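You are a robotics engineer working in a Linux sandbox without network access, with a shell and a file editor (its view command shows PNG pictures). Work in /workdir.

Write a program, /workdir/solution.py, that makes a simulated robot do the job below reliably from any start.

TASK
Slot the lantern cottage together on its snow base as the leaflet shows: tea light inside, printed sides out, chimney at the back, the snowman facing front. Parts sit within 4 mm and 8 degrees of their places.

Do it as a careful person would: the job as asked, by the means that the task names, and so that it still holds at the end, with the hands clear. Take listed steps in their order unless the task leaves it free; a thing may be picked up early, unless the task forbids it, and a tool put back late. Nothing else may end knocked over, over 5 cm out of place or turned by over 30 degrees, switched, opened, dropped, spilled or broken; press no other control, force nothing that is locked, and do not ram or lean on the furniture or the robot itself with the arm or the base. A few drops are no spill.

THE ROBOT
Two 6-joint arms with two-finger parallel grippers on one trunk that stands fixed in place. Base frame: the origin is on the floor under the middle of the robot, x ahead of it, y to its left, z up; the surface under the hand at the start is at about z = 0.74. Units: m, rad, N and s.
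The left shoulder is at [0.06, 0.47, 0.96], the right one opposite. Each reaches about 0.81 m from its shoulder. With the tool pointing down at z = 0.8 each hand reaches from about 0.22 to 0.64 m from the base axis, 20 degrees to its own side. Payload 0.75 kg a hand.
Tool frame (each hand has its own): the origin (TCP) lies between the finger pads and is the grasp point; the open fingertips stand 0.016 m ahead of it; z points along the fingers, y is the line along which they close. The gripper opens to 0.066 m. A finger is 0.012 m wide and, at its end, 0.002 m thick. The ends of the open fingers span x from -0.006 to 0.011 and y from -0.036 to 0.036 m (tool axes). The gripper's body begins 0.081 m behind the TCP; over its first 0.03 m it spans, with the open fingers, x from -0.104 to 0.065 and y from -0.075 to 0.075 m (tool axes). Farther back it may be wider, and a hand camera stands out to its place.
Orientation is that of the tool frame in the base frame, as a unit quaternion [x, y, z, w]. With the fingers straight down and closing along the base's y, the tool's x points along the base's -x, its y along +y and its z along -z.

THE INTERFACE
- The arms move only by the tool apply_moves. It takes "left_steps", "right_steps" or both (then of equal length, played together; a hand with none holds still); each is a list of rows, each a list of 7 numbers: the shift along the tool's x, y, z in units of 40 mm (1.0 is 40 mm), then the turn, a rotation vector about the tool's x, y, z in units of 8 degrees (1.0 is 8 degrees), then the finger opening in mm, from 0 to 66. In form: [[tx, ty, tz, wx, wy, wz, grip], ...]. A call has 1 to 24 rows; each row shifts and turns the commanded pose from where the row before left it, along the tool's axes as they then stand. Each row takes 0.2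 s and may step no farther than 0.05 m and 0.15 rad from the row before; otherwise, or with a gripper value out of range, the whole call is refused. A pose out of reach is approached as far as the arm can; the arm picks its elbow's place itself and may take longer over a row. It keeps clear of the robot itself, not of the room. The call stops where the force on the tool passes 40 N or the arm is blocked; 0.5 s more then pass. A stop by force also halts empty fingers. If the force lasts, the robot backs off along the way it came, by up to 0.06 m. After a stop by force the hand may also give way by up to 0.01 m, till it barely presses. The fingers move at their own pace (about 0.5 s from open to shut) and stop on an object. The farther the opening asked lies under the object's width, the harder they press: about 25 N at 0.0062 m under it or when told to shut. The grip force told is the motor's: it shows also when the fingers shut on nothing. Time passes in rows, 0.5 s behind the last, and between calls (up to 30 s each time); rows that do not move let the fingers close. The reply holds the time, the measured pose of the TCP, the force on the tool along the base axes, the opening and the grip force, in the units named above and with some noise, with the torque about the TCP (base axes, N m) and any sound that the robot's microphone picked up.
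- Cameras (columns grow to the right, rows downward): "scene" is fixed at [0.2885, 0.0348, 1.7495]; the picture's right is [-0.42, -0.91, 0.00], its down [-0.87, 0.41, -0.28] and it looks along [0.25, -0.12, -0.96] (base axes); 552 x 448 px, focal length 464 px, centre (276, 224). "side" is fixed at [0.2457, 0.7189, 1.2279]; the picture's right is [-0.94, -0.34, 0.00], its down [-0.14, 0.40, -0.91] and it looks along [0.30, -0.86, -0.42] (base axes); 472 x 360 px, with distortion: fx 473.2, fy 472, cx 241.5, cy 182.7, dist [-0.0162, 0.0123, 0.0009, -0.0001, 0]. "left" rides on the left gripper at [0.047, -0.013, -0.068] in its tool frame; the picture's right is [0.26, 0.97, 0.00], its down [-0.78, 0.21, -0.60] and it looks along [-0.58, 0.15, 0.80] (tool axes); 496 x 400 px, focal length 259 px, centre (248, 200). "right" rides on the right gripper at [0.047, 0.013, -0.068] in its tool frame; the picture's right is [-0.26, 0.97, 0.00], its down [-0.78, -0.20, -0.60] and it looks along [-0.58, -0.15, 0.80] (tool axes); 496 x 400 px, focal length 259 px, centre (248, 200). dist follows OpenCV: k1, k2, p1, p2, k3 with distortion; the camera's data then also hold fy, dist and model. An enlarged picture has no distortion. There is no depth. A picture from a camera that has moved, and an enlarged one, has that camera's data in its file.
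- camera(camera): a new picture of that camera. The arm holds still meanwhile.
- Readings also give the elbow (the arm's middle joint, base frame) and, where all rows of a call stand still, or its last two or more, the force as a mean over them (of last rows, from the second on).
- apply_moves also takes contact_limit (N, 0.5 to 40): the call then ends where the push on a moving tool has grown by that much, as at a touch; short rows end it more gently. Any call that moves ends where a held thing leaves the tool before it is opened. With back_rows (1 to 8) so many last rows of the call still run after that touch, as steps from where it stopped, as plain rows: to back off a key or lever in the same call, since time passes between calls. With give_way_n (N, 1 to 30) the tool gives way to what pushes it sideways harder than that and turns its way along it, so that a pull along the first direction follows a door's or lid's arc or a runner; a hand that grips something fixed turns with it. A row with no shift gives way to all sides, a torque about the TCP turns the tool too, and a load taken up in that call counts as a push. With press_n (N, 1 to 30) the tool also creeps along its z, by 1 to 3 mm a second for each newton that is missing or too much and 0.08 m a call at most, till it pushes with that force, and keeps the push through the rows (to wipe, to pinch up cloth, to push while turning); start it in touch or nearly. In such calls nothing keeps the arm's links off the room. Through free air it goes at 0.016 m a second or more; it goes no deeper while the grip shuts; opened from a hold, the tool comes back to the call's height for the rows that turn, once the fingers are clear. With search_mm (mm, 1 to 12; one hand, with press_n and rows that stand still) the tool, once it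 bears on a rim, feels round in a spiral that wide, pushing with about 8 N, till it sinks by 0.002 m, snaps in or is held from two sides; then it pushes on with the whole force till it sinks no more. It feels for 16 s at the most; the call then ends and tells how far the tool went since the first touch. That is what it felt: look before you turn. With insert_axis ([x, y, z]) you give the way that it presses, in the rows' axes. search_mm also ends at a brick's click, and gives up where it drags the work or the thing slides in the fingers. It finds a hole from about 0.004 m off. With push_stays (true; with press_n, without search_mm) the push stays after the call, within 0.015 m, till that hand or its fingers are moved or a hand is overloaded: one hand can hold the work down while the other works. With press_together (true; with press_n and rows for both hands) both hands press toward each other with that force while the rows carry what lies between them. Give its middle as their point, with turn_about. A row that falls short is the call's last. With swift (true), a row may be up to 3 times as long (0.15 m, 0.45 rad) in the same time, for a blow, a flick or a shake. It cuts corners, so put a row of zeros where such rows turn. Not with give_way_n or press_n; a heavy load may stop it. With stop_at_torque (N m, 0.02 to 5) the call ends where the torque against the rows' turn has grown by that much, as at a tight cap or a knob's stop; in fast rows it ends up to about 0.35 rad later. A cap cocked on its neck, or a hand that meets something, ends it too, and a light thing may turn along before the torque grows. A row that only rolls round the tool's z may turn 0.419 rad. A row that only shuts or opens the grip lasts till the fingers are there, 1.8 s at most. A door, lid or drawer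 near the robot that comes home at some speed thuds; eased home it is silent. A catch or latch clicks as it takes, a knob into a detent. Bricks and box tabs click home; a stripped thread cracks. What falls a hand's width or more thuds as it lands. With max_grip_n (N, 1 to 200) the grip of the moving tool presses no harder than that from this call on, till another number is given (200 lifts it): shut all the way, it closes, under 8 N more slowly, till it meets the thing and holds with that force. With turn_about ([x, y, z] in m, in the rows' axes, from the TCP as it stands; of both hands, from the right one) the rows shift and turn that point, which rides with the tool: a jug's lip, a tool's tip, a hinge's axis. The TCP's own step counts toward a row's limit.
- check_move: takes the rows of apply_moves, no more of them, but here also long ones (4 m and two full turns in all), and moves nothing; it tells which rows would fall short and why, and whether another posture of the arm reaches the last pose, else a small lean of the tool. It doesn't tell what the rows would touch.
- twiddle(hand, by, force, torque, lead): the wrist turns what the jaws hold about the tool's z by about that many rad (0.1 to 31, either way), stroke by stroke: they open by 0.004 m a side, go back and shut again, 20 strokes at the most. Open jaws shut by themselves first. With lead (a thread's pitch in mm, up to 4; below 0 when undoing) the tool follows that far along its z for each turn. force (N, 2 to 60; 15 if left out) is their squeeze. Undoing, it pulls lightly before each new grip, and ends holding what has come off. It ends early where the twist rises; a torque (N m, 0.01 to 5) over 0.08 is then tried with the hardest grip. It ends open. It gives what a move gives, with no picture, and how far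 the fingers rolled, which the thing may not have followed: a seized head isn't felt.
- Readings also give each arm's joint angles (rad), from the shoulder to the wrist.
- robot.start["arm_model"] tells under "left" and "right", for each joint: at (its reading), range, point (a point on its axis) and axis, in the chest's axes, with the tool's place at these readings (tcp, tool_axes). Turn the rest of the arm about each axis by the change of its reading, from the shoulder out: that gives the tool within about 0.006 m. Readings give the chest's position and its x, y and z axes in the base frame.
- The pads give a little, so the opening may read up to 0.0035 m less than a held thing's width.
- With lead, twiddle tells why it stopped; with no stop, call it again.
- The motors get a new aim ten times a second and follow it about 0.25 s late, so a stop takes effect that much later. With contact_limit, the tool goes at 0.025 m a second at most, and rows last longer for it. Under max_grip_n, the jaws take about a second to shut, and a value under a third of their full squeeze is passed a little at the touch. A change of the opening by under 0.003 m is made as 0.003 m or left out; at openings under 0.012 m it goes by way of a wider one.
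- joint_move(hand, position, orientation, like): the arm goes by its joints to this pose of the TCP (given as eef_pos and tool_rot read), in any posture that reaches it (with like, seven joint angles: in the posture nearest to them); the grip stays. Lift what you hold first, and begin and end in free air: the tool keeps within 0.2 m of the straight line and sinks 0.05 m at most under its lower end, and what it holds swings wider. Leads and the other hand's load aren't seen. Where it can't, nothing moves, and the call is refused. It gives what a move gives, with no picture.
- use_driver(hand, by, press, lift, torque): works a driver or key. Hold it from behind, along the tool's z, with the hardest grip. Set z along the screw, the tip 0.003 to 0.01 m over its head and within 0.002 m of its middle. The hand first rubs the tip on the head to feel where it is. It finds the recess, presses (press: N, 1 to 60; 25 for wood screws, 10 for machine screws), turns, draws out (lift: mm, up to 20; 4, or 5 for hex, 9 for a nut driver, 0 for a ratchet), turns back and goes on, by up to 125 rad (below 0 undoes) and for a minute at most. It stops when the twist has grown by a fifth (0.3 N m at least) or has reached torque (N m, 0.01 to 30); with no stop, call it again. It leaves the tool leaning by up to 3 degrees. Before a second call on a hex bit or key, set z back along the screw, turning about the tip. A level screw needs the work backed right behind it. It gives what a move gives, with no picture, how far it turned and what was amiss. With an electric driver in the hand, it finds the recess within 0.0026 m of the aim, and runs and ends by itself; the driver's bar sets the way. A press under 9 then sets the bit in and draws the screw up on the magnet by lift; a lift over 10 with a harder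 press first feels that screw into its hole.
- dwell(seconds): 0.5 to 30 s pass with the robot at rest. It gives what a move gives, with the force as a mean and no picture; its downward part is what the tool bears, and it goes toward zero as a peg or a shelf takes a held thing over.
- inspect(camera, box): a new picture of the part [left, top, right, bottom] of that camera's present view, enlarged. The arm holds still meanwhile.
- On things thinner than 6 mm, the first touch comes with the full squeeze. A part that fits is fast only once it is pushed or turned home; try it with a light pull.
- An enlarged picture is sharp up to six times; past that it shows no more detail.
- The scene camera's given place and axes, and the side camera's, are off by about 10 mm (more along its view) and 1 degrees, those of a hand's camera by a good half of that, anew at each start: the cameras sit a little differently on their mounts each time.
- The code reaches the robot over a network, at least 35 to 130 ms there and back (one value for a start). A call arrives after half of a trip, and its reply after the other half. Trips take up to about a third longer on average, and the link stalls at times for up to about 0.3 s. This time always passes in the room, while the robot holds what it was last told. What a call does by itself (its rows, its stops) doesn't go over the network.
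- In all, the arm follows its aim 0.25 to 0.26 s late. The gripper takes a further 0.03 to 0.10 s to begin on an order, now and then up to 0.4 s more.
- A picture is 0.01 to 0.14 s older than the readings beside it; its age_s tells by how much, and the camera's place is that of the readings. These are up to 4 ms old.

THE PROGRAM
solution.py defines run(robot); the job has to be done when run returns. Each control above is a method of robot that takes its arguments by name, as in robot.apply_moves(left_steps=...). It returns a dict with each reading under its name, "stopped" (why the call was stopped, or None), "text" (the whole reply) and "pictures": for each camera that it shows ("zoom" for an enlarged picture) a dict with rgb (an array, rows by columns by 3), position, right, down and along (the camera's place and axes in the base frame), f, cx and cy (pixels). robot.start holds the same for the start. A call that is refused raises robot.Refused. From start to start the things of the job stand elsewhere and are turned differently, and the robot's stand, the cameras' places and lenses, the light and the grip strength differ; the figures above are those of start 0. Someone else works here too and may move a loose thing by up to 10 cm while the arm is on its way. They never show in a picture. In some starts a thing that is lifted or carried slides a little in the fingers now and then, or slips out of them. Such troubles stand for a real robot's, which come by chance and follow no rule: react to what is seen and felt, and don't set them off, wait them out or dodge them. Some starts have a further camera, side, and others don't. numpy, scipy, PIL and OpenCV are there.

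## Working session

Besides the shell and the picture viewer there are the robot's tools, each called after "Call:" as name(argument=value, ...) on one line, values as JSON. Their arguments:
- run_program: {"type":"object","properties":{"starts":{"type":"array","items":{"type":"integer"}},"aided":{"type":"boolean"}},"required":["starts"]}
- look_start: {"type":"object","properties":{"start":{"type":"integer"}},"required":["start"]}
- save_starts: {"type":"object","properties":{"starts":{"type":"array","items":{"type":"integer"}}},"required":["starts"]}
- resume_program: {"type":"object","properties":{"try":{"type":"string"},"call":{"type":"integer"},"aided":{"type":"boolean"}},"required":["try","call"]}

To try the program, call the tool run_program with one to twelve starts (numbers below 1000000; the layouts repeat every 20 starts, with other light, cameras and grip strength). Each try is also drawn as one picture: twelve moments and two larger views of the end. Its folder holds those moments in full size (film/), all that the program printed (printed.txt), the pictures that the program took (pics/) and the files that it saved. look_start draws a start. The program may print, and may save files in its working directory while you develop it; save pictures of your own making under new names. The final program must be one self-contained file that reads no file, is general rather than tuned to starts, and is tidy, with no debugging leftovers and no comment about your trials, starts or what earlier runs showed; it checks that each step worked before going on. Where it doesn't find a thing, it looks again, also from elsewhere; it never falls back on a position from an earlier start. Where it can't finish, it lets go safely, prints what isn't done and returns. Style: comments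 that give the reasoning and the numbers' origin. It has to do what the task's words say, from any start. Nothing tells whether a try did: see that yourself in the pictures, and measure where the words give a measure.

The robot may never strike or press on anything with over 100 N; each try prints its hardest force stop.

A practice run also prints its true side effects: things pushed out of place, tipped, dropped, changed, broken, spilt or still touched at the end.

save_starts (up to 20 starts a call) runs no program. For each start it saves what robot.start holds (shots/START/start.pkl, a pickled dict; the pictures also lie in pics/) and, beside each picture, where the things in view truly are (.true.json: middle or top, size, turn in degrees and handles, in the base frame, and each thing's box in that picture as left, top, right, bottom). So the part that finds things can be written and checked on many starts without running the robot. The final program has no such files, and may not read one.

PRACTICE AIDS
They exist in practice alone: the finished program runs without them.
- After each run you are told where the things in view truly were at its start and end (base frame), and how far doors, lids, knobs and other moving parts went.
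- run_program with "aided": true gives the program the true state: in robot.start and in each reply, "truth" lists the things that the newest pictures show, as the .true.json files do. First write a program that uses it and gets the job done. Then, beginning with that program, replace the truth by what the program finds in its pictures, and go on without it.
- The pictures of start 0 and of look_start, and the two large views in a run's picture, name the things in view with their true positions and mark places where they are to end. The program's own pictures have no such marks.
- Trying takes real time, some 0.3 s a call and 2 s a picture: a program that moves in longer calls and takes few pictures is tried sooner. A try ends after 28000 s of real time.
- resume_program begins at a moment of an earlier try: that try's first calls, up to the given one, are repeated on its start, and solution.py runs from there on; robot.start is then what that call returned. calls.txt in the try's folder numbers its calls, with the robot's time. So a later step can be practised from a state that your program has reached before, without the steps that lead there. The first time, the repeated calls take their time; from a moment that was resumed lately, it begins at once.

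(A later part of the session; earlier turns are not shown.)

```bash
cd /workdir; cat dev/p2_shape.py dev/p3_model.py
```

```text
# ---------------------------------------------------------------------------------------------
# Solids made of flat coloured faces.
# ---------------------------------------------------------------------------------------------

class Shape:
    """Faces are loops that run anticlockwise as seen from outside; further loops are holes."""

    def __init__(self):
        self.loops, self.colours, self.normals, self.offsets = [], [], [], []
        self._edges = self._points = None

    def face(self, loop, colour, holes=()):
        loop = np.asarray(loop, float)
        normal = np.cross(loop, np.roll(loop, -1, 0)).sum(0)
        if np.linalg.norm(normal) > 1e-6:
            self.loops.append([loop] + [np.asarray(h, float) for h in holes])
            self.colours.append(colour)
            self.normals.append(unit(normal))
            self.offsets.append(unit(normal) @ loop.mean(0))
        return self

    def band(self, low, high, colour):
        """The faces between two loops with equally many corners."""
        for i in range(len(low)):
            self.face([low[i - 1], low[i], high[i], high[i - 1]], colour)
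        return self

    def prism(self, low, high, colour, top=None, bottom=None, holes=()):
        self.band(low, high, colour).face(high, top or colour, holes)
        return self.face(low[::-1], bottom or colour)

    def add(self, other, pose=np.eye(4)):
        for loops, colour in zip(other.loops, other.colours):
            self.face(apply(pose, loops[0]), colour, [apply(pose, h) for h in loops[1:]])
        return self

    def edges(self):
        """Every edge once, as an array of end point pairs."""
        if self._edges is None:
            found = {}
            for loop in (loop for loops in self.loops for loop in loops):
                for a, b in zip(loop, np.roll(loop, 1, 0)):
                    found[tuple(sorted([tuple(a.round(2)), tuple(b.round(2))]))] = (a, b)
            self._edges = np.array(list(found.values()))
        return self._edges

    def points(self, pitch=6):
        """Points all over the surface, to measure distances with."""
        if self._points is None:
            found = []
            for loop in (loops[0] for loops in self.loops):
                middle = loop.mean(0)
                for a, b in zip(loop - middle, np.roll(loop, 1, 0) - middle):
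                    along, out = (np.linspace(0, 1, int(d / pitch) + 2) for d in np.linalg.norm([b - a, a], axis=1))
                    found.append((middle + out[:, None, None] * (a + along[:, None] * (b - a))).reshape(-1, 3))
            found = np.concatenate(found)
            self._points = found[np.unique(np.rint(found / (0.7 * pitch)), axis=0, return_index=True)[1]]
        return self._points


def rect(dx, dy, z, x=0.0, y=0.0):
    return np.array([[x + i * dx / 2, y + j * dy / 2, z] for i, j in ((-1, -1), (1, -1), (1, 1), (-1, 1))])


def circle(radius, z, x=0.0, y=0.0, corners=24):
    a = np.arange(corners) * 2 * np.pi / corners
    return np.c_[x + radius * np.cos(a), y + radius * np.sin(a), np.full(corners, z)]


def block(dx, dy, z0, z1, colour, x=0.0, y=0.0, **more):
    return Shape().prism(rect(dx, dy, z0, x, y), rect(dx, dy, z1, x, y), colour, **more)


def sink_slot(shape, dx, dy, top, floor, rim, inside, x=0.0, y=0.0):
    """Adds the faces of a slot with a 1 mm chamfer and returns its mouth."""
    mouth, throat, foot = rect(dx + 2, dy + 2, top, x, y), rect(dx, dy, top - 1, x, y), rect(dx, dy, floor, x, y)
    shape.band(mouth, throat, rim).band(throat, foot, inside).face(foot, inside)
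    return mouth


# ---------------------------------------------------------------------------------------------
# The kit. Sizes and colours are measured from close pictures, places follow the leaflet's plan.
# The board's frame has its origin on the board's top under the middle of the snow base; x runs
# to the back and y to the left. Where the board and the loose things lie is found by looking.
# ---------------------------------------------------------------------------------------------

WHITE, BLUE, GOLD, TAN = (210, 210, 212), (81, 104, 135), (210, 162, 68), (166, 142, 110)
WOOD, DARK, BLACK, SHADE = (175, 145, 108), (100, 100, 102), (55, 54, 53), (85, 67, 48)
RED, GREEN, TEAL, BROWN = (165, 45, 56), (39, 82, 56), (70, 150, 145), (148, 104, 65)
CREAM, FLAME, STAR, CLAY = (221, 221, 214), (255, 195, 90), (235, 188, 70), (170, 115, 92)
BRICK, HARDBOARD, GREY, PALE = (146, 80, 59), (150, 115, 80), (150, 158, 178), (235, 232, 232)

TABLE_Z, RACK_TOP, BASE_TOP = -10.0, 13.0, 14.5
BOARD_LOW, BOARD_HIGH = np.array([-160.0, -340.0]), np.array([120.0, 340.0])
TAB, SLOT_WIDTH, SLOT_PLAY = 9.0, 3.6, 0.7  # a tab's height; a slot's width and its extra length
RING_X, SOCKET_X, SOCKET_TOP, PEG = 25.0, 24.0, 60.0, 9.5
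CHIMNEY_RACK = (-125.0, -70.0)

# For each plate: its rack (x, y) and the width of what stands in the rack's slot.
RACKS = {"door gable": (80, 180, 56), "back gable": (80, 285, 44), "right wall": (0, 190, 36),
         "left wall": (0, 285, 36), "tall fir foot": (80, -185, 20), "short fir foot": (0, -185, 20),
         "tall fir top": (80, -280, 54), "short fir top": (0, -280, 46), "snowman": (-90, -280, 16),
         "fence": (-90, -190, 40)}

# The base's slots (x, y) and the turn that brings the print, which faces front in the rack, outside.
SLOTS = {"door gable": (-6.5, 0, 0), "back gable": (56.5, 0, 180), "right wall": (25, -40.5, 90),
         "left wall": (25, 40.5, -90), "tall fir foot": (25, 88, 0), "short fir foot": (15, -88, 0),
         "snowman": (-52, -55, 0), "fence": (-55, 60, 0)}

# Half of each plate's outline (y, z) from its shoulder up. A fir's foot has its slit at the top,
# and its top has it at the bottom.
GABLE, WALL = [(42, 0), (42, 61), (0, 96)], [(29, 0), (29, 60)]
OUTLINES = {
    "door gable": GABLE, "back gable": GABLE, "right wall": WALL, "left wall": WALL,
    "tall fir foot": [(27, 0), (27, 9.5), (17.3, 31), (21.6, 31), (11.4, 55), (2.8, 55), (1.8, 54), (1.8, 28)],
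    "short fir foot": [(23, 0), (23, 7), (14.5, 24.4), (18.4, 24.4), (9.8, 43), (2.8, 43), (1.8, 42), (1.8, 21.6)],
    "tall fir top": [(1.8, 29.5), (1.8, 1), (2.8, 0), (27, 0), (27, 10.3), (17.3, 32), (21.6, 32), (10.8, 57.4),
                     (14.6, 57.4), (3.2, 78.8)],
    "short fir top": [(1.8, 23.5), (1.8, 1), (2.8, 0), (23, 0), (23, 8.7), (14.9, 25.4), (18.4, 25.4), (9.4, 45.4),
                      (12.6, 45.4), (3.2, 58.8)],
    "snowman": [(11.2, 0), (11.2, 1), (13.9, 4.8), (15.1, 10.9), (13.8, 17.2), (7.8, 24.2), (10.1, 30.9),
                (9.4, 35.3), (7.6, 37.5), (7.6, 49)],
    "fence": [(32, 0), (32, 27), (28, 31), (24, 27), (24, 22), (18, 22), (18, 27), (14, 31), (10, 27), (10, 22),
              (4, 22), (4, 27), (0, 31)]}
STAR_OUTLINE = [(9.1, 0), (6.5, 7.1), (10.1, 12.2), (3.8, 13.1), (0, 18.2)]


def slab(half, x0, x1, rim, front=None, back=None):
    """A mirrored outline (y, z), drawn out along x."""
    outline = np.array(list(half) + [(-y, z) for y, z in half[::-1] if y], float)
    low, high = (np.c_[np.full(len(outline), x), outline] for x in (x0, x1))
    return Shape().prism(low, high, rim, top=back, bottom=front)


def plate_shape(name):
    """A 3 mm plate. Its origin is the middle of its shoulder, and its print faces -x."""
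    outline, tab = OUTLINES[name], RACKS[name][2] / 2
    colour = GREEN if "tall" in name else TEAL if "short" in name else {"snowman": PALE, "fence": BROWN}.get(name, RED)
    if name in SLOTS:
        return slab([(tab, -TAB), (tab, 0)] + outline, -1.5, 1.5, colour, back=colour if "fir" in name else TAN)
    star = slab(STAR_OUTLINE, -1.5, 1.5, colour, STAR, STAR)
    return slab(outline, -1.5, 1.5, colour).add(star, shift(z=outline[-1][1]))


def holder(size, hole, z0, z1, floor, colour, x, y):
    """A block with a chamfered hole."""
    shape = Shape()
    mouth = sink_slot(shape, *hole, z1, floor, colour, SHADE, x, y)
    return shape.prism(rect(*size, z0, x, y), rect(*size, z1, x, y), colour, holes=[mouth])


def board_shape():
    shape = block(*(BOARD_HIGH - BOARD_LOW), TABLE_Z, 0, HARDBOARD, *(BOARD_HIGH + BOARD_LOW) / 2, top=BLUE)
    for i, j in ((-1, -1), (-1, 1), (1, -1), (1, 1)):  # the corner blocks that hold the base
        shape.add(block(4.2, 22.4, 0, 8.2, TAN, i * 78.1, j * 116))
        shape.add(block(18.2, 4.2, 0, 8.2, TAN, i * 66.9, j * 125.1))
    for x, y, width in RACKS.values():
        shape.add(holder((15.6, width + 13.7), (SLOT_WIDTH, width + SLOT_PLAY), 0, RACK_TOP, 3, TAN, x, y))
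    return shape.add(holder((19.8, 19.8), (11.8, 11.8), 0, RACK_TOP, 3, TAN, *CHIMNEY_RACK))


def base_shape():
    shape, mouths = Shape(), []
    for name, (x, y, yaw) in SLOTS.items():
        size = (SLOT_WIDTH, RACKS[name][2] + SLOT_PLAY)[::-1 if yaw % 180 else 1]
        mouths.append(sink_slot(shape, *size, BASE_TOP, BASE_TOP - 10, (200, 200, 203), DARK, x, y))
    shape.prism(rect(150, 244, 0), rect(150, 244, BASE_TOP), GREY, top=WHITE, holes=mouths)
    ring = [circle(r, BASE_TOP + z, RING_X) for r, z in ((22.4, 0), (22.4, 4), (19.5, 4), (19, 3.5), (19, 0))]
    for outer, inner in zip(ring, ring[1:]):
        shape.band(outer, inner, GOLD)
    return shape


def roof_shape():
    """Its origin lies midway between the eaves, and its ridge runs along x, to the chimney's socket."""
    shape = slab([(0, 41.9), (50, 0), (50, 4.2), (0, 45.8)], -40, 40, WHITE)
    shape.add(block(49, 3, 43, 59.7, GOLD, -11.5))
    return shape.add(holder((19.8, 19.8), (11.8, 11.8), 34, SOCKET_TOP, SOCKET_TOP - 11, CLAY, SOCKET_X, 0))


def tea_light_shape():
    shape = Shape().prism(circle(18, 0), circle(18, 17), CREAM)
    flame = [circle(r, z, corners=8) for r, z in ((2.3, 17), (4.3, 22), (3.2, 27), (0.4, 33))]
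    for low, high in zip(flame, flame[1:]):
        shape.band(low, high, FLAME)
    return shape


def chimney_shape():
    """Its origin is where the peg leaves the body."""
    return block(16, 16, 0, 29 - PEG, BRICK, top=WHITE, bottom=(175, 175, 177)).add(block(11, 11, -PEG, 0, TAN))


# The gripper, in the tool's frame. A finger is given by its sections: z, the range of x, how far
# its inner face recedes on the -x side, and its thickness.
FINGERTIP = 16.0
FINGER = [(16, -5, 5, 0, 1.6), (-14, -15.8, 10.6, 3, 15.4), (-30, -21, 15, 4.5, 23), (-40, -25, 21, 5.5, 26),
          (-62, -32, 21, 7.7, 26)]


def finger_shape(sign, sections):
    loops = [np.array([[x0, sign * y, z], [x1, sign * y / 6, z], [x1, sign * t, z], [x0, sign * t, z]])[::sign]
             for z, x0, x1, y, t in sections]
    shape = Shape().face(loops[0], BLACK).face(loops[-1][::-1], BLACK)
    for high, low in zip(loops, loops[1:]):
        for i in range(4):  # its sides are twisted, so each is made of two triangles
            shape.face([low[i - 1], low[i], high[i]], BLACK).face([low[i - 1], high[i], high[i - 1]], BLACK)
    return shape


def wrist_shape():
    """The finger rail, the housing on one side of it and the camera on the other."""
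    shape = block(60, 150, -125, -81, BLACK, -5).add(block(104, 64, -140, -81, BLACK, -52))
    return shape.add(block(40, 64, -110, -56, BLACK, 45))
```

```bash
cd /workdir; cat dev/p4_vision.py
```

```text
# ---------------------------------------------------------------------------------------------
# Seeing: the models are drawn into a picture's view, their edges are sought along their normals,
# and the poses of cameras and parts are fitted to what is found.
# ---------------------------------------------------------------------------------------------

class Node:
    """A pose relative to a parent (None: the board), and perhaps a shape that rides with it."""

    def __init__(self, pose=np.eye(4), parent=None, shape=None, name="", sharp=True):
        self.pose, self.parent, self.shape, self.name = pose.copy(), parent, shape, name
        self.sharp = sharp  # False: it hides what lies behind it, but its edges aren't used

    def world(self):
        return self.pose if self.parent is None else self.parent.world() @ self.pose

    def attach(self, parent):
        self.pose = self.world() if parent is None else inverse(parent.world()) @ self.world()
        self.parent = parent

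    def rides_on(self, node):
        return self is node or (self.parent is not None and self.parent.rides_on(node))


def features(rgb):
    """Brightness and two colour axes from the logs of the channels. Differences of these don't
    depend on exposure or colour cast. Brightness counts less, as shadows change it most."""
    r, g, b = np.moveaxis(np.log(np.asarray(rgb, np.float32) + 14), -1, 0)
    return np.stack([(r + g + b) * 0.25, (r - b) * 0.7, (r + b - 2 * g) * 0.5], -1).astype(np.float32)


def sample(image, uv):
    uv = np.asarray(uv, np.float32)
    flat = uv.reshape(-1, 2)
    count = len(flat)
    flat = np.pad(flat, ((0, -count % 1000), (0, 0))).reshape(-1, 1000, 2)  # remap limits each side
    got = cv2.remap(image, flat, None, cv2.INTER_LINEAR, borderMode=cv2.BORDER_REPLICATE)
    return got.reshape(-1, 3)[:count].reshape(*uv.shape[:-1], 3)


def edge_score(step, expected):
    """From 0 to 1: how well a measured step of the features agrees with the expected one."""
    size = np.linalg.norm(expected, axis=-1)
    along = (step * expected).sum(-1) / size
    across = np.sqrt(np.maximum((step * step).sum(-1) - along * along, 0))
    return np.clip((along - 0.7 * across) / (0.55 * size), 0, 1)


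class Picture:
    NEAR = 8.0

    def __init__(self, data, camera):
        self.rgb, self.camera = np.asarray(data["rgb"])[..., :3], camera
        self.f = float(data["f"])
        self.centre = np.array([data["cx"], data["cy"]]) - 0.5  # to the index of the pixel's middle
        self.size = np.array(self.rgb.shape[1::-1])
        self.backdrop = WOOD  # what shows where no model does
        self._smoothed = {}

    def without_colours(self):
        """Each pixel's strongest channel: black things then stand out alike from all others."""
        self.rgb, self.backdrop = np.repeat(self.rgb.max(-1, keepdims=True), 3, -1), (130, 130, 130)
        return self

    def around(self, point, half):
        """The part of the picture within so many pixels of where it shows a point."""
        low = np.clip(self.project(point) - half, 0, self.size - 20).astype(int)
        cx, cy = self.centre + 0.5 - low
        rgb = self.rgb[low[1]:low[1] + int(2 * half), low[0]:low[0] + int(2 * half)]
        return Picture({"rgb": rgb, "f": self.f, "cx": cx, "cy": cy}, self.camera)

    def smoothed(self, sigma):
        if sigma not in self._smoothed:
            self._smoothed[sigma] = cv2.GaussianBlur(self.rgb.astype(np.float32), (0, 0), sigma)
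        return self._smoothed[sigma]

    def pixel(self, points):
        """Pixels of points that are given in the camera's frame."""
        return points[..., :2] / points[..., 2:] * self.f + self.centre

    def project(self, points):
        return self.pixel(apply(inverse(self.camera.world()), points))

    def at_height(self, uv, z):
        """The points of the plane at this height that the pixels show."""
        camera = self.camera.world()
        rays = np.concatenate([(uv - self.centre) / self.f, np.ones_like(uv[..., :1])], -1) @ camera[:3, :3].T
        return camera[:3, 3] + rays * (z - camera[2, 3]) / np.minimum(rays[..., 2:], -1e-3)

    def inside(self, uv, margin=0):
        return ((uv >= margin) & (uv <= self.size - 1 - margin)).all(-1)

    def clipped(self, loop):
        """The part of a loop that lies in front of the camera."""
        if loop[:, 2].min() >= self.NEAR:
            return loop
        out = []
        for a, b in zip(np.roll(loop, 1, 0), loop):
            if (a[2] < self.NEAR) != (b[2] < self.NEAR):
                out.append(a + (b - a) * (self.NEAR - a[2]) / (b[2] - a[2]))
            if b[2] >= self.NEAR:
                out.append(b)
        return np.array(out).reshape(-1, 3)

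    def sees(self, points):
        """False if these camera-frame points all lie beyond one border of the view."""
        low, high = -self.centre / self.f, (self.size - self.centre) / self.f
        xy, z = points[:, :2], points[:, 2:]
        return not ((xy < low * z).all(0).any() or (xy > high * z).all(0).any())

    def draw(self, bodies):
        """Which face each pixel shows, and for each face its body, plane and features."""
        width, height = self.size
        ids, nearness = np.zeros((height, width), np.int32), np.zeros((height, width), np.float32)
        rays_u = ((np.arange(width) - self.centre[0]) / self.f).astype(np.float32)
        rays_v = ((np.arange(height) - self.centre[1]) / self.f).astype(np.float32)
        owners, planes, colours = [-1], [[0, 0, 0, -1e9]], [self.backdrop]
        to_camera = inverse(self.camera.world())
        for index, body in enumerate(bodies):
            world = body.world()
            pose, shape = to_camera @ world, body.shape
            if not self.sees(apply(pose, shape.edges().reshape(-1, 3))):
                continue
            normals = np.array(shape.normals) @ pose[:3, :3].T
            offsets = np.array(shape.offsets) + normals @ pose[:3, 3]
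            light = 0.52 + 0.48 * np.maximum(np.array(shape.normals) @ world[2, :3], 0)  # from above
            for k in np.flatnonzero(offsets < -0.01):
                loops = [self.clipped(apply(pose, loop)) for loop in shape.loops[k]]
                if len(loops[0]) < 3:
                    continue
                loops = [self.pixel(loop) for loop in loops if len(loop) > 2]
                u0, v0 = np.maximum(np.floor(loops[0].min(0)), 0).astype(int)
                u1, v1 = np.minimum(np.ceil(loops[0].max(0)) + 1, self.size).astype(int)
                if u0 >= u1 or v0 >= v1:
                    continue
                mask = np.zeros((v1 - v0, u1 - u0), np.uint8)
                cv2.fillPoly(mask, [np.rint((loop - (u0, v0)) * 8).astype(np.int32) for loop in loops], 1, shift=3)
                a, b, c = (normals[k] / offsets[k]).astype(np.float32)
                near = a * rays_u[u0:u1] + b * rays_v[v0:v1, None] + c
                shown = (mask > 0) & (near > nearness[v0:v1, u0:u1])
                nearness[v0:v1, u0:u1][shown] = near[shown]
                ids[v0:v1, u0:u1][shown] = len(owners)
                owners.append(index)
                planes.append([*normals[k], offsets[k]])
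                colours.append(np.array(shape.colours[k]) * light[k])
        return ids, np.array(owners), np.array(planes, float), np.array(colours, float)

    def misfit(self, bodies, cast=0):
        """How each pixel differs from the drawn models, and the index of the body that it shows."""
        ids, owners, _, colours = self.draw(bodies)
        return features(self.smoothed(0.8)) - features(colours)[ids] - cast, owners[ids]

    def spread_over(self, ends, pose, spacing):
        """Places on the edges, evenly spaced in the picture and clear of its border, and their ways."""
        seen = apply(pose, ends)
        low, high = (4 - self.centre) / self.f, (self.size - 5 - self.centre) / self.f
        room = np.concatenate([seen[..., :2] - low * seen[..., 2:], high * seen[..., 2:] - seen[..., :2],
                               seen[..., 2:] - 2 * self.NEAR], -1)
        a, b = room[:, 0], room[:, 1]
        cut = a / np.where(a == b, 1e-9, a - b)
        first, last = np.where(a < 0, cut, 0).max(1), np.where(b < 0, cut, 1).min(1)
        keep = (first < last) & ~((a < 0) & (b < 0)).any(1)
        way = (ends[:, 1] - ends[:, 0])[keep]
        ends = ends[keep, :1] + way[:, None] * np.c_[first, last][keep, :, None]
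        seen = apply(pose, ends)
        span = np.linalg.norm(np.diff(self.pixel(seen), axis=1)[:, 0], axis=1)
        counts = np.rint(span / spacing + 0.2).astype(int)
        which = np.repeat(np.arange(len(ends)), counts)
        part = (np.arange(len(which)) - np.repeat(np.cumsum(counts) - counts, counts) + 0.5) / counts[which]
        near, far = seen[which, 0, 2], seen[which, 1, 2]
        part = (part * near / (part * near + (1 - part) * far))[:, None]
        way = way / np.linalg.norm(way, axis=1)[:, None]
        return ends[which, 0] * (1 - part) + ends[which, 1] * part, way[which]

    def marks(self, bodies, spacing=7):
        """Points on the visible edges: their body, their place and way on it, the expected step."""
        ids, owners, planes, colours = self.draw(bodies)
        looks = features(colours)
        to_camera = inverse(self.camera.world())
        out = []
        for index, body in enumerate(bodies):
            if not body.sharp or index not in owners:
                continue
            pose = to_camera @ body.world()
            place, way = self.spread_over(body.shape.edges(), pose, spacing)
            points, uv, normal = self.trace(pose, place, way)
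            sides = [ids[tuple(np.rint(uv + s * normal).astype(int).T[::-1])] for s in (-1.8, 1.8)]
            gaps = [(planes[s, :3] * points).sum(1) - planes[s, 3] for s in sides]
            # Visible: in front of what is drawn on both sides, and on a face of its own on one.
            keep = (gaps[0] > -0.05) & (gaps[1] > -0.05)
            keep &= np.any([(owners[s] == index) & (g < 0.05) for s, g in zip(sides, gaps)], 0)
            step = looks[sides[1]] - looks[sides[0]]
            keep &= np.linalg.norm(step, axis=1) > 0.33  # weaker steps are lost in the shading
            out.append((body, place[keep], way[keep], step[keep]))
        return [mark for mark in out if len(mark[1])]

    def trace(self, pose, place, way):
        points = apply(pose, place)
        uv = self.pixel(points)
        along = self.pixel(points + 0.01 * way @ pose[:3, :3].T) - uv
        along /= np.linalg.norm(along, axis=1)[:, None] + 1e-12
        return points, uv, along[:, ::-1] * (-1, 1)

    def traced(self, body, place, way):
        return self.trace(inverse(self.camera.world()) @ body.world(), place, way)

    def seek(self, uv, normal, step, reach):
        """The offset along each normal to the best fitting edge within reach, and its score."""
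        line = np.arange(-reach - 3, reach + 4)
        colours = sample(self.smoothed(0.8), uv[:, None] + line[:, None] * normal[:, None])
        profile = features(colours)
        score = edge_score(profile[:, 4:] - profile[:, :-4], step[:, None])
        slope = np.linalg.norm(colours[:, 3:-1] - colours[:, 1:-3], axis=-1)  # logs would shift its peak
        before, here, after = slope[:, :-2], slope[:, 1:-1], slope[:, 2:]
        offsets = line[3:-3]
        score = score[:, 1:-1] * ((here >= before) & (here > after))
        score *= self.inside(uv[:, None] + offsets[:, None] * normal[:, None], 2)
        best = np.argmax(score * np.exp(-0.7 * (offsets / reach) ** 2), axis=1)
        rows = np.arange(len(uv))
        before, here, after = before[rows, best], here[rows, best], after[rows, best]
        fine = 0.5 * (after - before) / np.maximum(2 * here - before - after, 1e-6)
        return offsets[best] + np.clip(fine, -0.5, 0.5), score[rows, best]

    def agreement(self, uv, normal, step, offsets, sigma):
        """The mean edge score of the marks when they are moved by each of the offsets."""
        image, at = features(self.smoothed(sigma)), uv + offsets[:, None]
        gap = (1.3 * sigma + 0.7) * normal
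        score = edge_score(sample(image, at + gap) - sample(image, at - gap), step)
        return (score * self.inside(at, 2)).mean(1)

    def best_shift(self, marks, reach, rolls=(0,)):
        """The shift (px) and the turn about the picture's centre that suit the marks best."""
        traced = [self.traced(*mark[:3]) for mark in marks]
        uv, normal = (np.concatenate([t[i] for t in traced]) for i in (1, 2))
        step = np.concatenate([mark[3] for mark in marks])
        uv, normal, step = (a[::len(a) // 260 + 1] for a in (uv, normal, step))
        pitch = max(2, int(round(reach / 16)))
        line = np.arange(-(reach // pitch), reach // pitch + 1) * pitch
        offsets = np.stack(np.meshgrid(line, line), -1).reshape(-1, 2)
        liking = 1 - 0.1 * (np.linalg.norm(offsets, axis=1) / reach) ** 2
        results = []
        for roll in rolls:
            rot = turn(Z_AXIS, roll)[:2, :2]
            scores = liking * self.agreement((uv - self.centre) @ rot.T + self.centre, normal @ rot.T,
                                             step, offsets, 0.7 * pitch)
            results.append((scores.max(), roll, *offsets[scores.argmax()]))
        _, roll, du, dv = max(results)
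        return np.array([du, dv]), roll, uv.mean(0)

    def aim_camera(self, bodies, reach, rolls=(0,)):
        """A coarse search: turns the camera so that the fixed edges fall on those in the picture."""
        marks = [m for m in self.marks(bodies) if not m[0].rides_on(self.camera)]
        if marks:
            move, roll, middle = self.best_shift(marks, reach, rolls)
            rolled = turn(Z_AXIS, roll)
            old = unit(apply(rolled, [*(middle - self.centre), self.f]))
            new = unit([*(old[:2] / old[2] * self.f + move), self.f])
            swing = frame(Rotation.from_rotvec(np.cross(old, new)).as_matrix())
            self.camera.pose = self.camera.pose @ inverse(swing @ rolled)


class Fit:
    """Fits the poses of some nodes to the edges in some pictures.

    free maps each node to its uncertainty before the fit: six sigmas (mm, degrees) along and about
    its own axes, or a covariance. reaches are the distances (px) over which edges are sought, one
    for each round. prior gives the expected poses where they differ from the starting ones.
    """

    def __init__(self, pictures, bodies, free, reaches=(10, 5, 3), prior=None):
        self.picture, self.free = pictures[0], list(free)
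        expected = [(prior or {}).get(node, node.pose).copy() for node in self.free]
        spreads = [np.asarray(s, float) for s in free.values()]
        stiffness = [np.linalg.inv(s if s.ndim == 2 else np.diag(s ** 2)) for s in spreads]
        for reach in reaches:
            self.matches = []
            for picture in pictures:
                for body, place, way, step in picture.marks(bodies):
                    _, uv, normal = picture.traced(body, place, way)
                    offset, score = picture.seek(uv, normal, step, reach)
                    self.matches.append((picture, body, place, way, uv + offset[:, None] * normal, score))
            for width in np.geomspace(1.5 * reach, max(0.5 * reach, 1.6), 5):
                self.improve(expected, stiffness, width)

    def misses(self, picture, body, place, way, found):
        points, uv, normal = picture.traced(body, place, way)
        return points, normal, ((found - uv) * normal).sum(1)

    def improve(self, expected, stiffness, width):
        """One Gauss-Newton step with Tukey's weights, which drop misses beyond width (px)."""
        size = 6 * len(self.free)
        matrix, pull = np.zeros((size, size)), np.zeros(size)
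        for k, node in enumerate(self.free):
            own = slice(6 * k, 6 * k + 6)
            matrix[own, own] += stiffness[k]
            pull[own] += stiffness[k] @ to_six(inverse(node.pose) @ expected[k])
        for picture, body, place, way, found, score in self.matches:
            points, normal, miss = self.misses(picture, body, place, way, found)
            depth = points[:, 2:]
            slope = picture.f / depth * np.c_[normal, -(normal * points[:, :2] / depth).sum(1)]
            rows = np.zeros((len(miss), size))
            for k, node in enumerate(self.free):
                sign = int(body.rides_on(node)) - int(picture.camera.rides_on(node))
                if sign:
                    to_node = inverse(node.world()) @ picture.camera.world()
                    push = slope @ to_node[:3, :3].T
                    rows[:, 6 * k:6 * k + 6] = sign * np.c_[push, np.cross(apply(to_node, points), push) * DEG]
            # Neighbouring marks err alike, so each counts as good to 1.5 px only.
            weight = score * np.maximum(1 - (miss / width) ** 2, 0) ** 2 / 1.5 ** 2
            matrix += rows.T @ (rows * weight[:, None])
            pull += rows.T @ (weight * miss)
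        self.covariance = np.linalg.inv(matrix)
        for node, change in zip(self.free, (self.covariance @ pull).reshape(-1, 6)):
            node.pose = node.pose @ to_pose(change)

    def spread(self, node):
        k = 6 * self.free.index(node)
        return self.covariance[k:k + 6, k:k + 6]

    def support(self, bodies=None, picture=None):
        """The share of the expected edge marks that were found in place, and their number."""
        hits = total = 0
        for match in self.matches:
            if (bodies is None or match[1] in bodies) and picture in (None, match[0]):
                hits += int(((np.abs(self.misses(*match[:5])[2]) < 1.5) & (match[5] > 0.25)).sum())
                total += len(match[5])
        return hits / max(total, 1), hits
```

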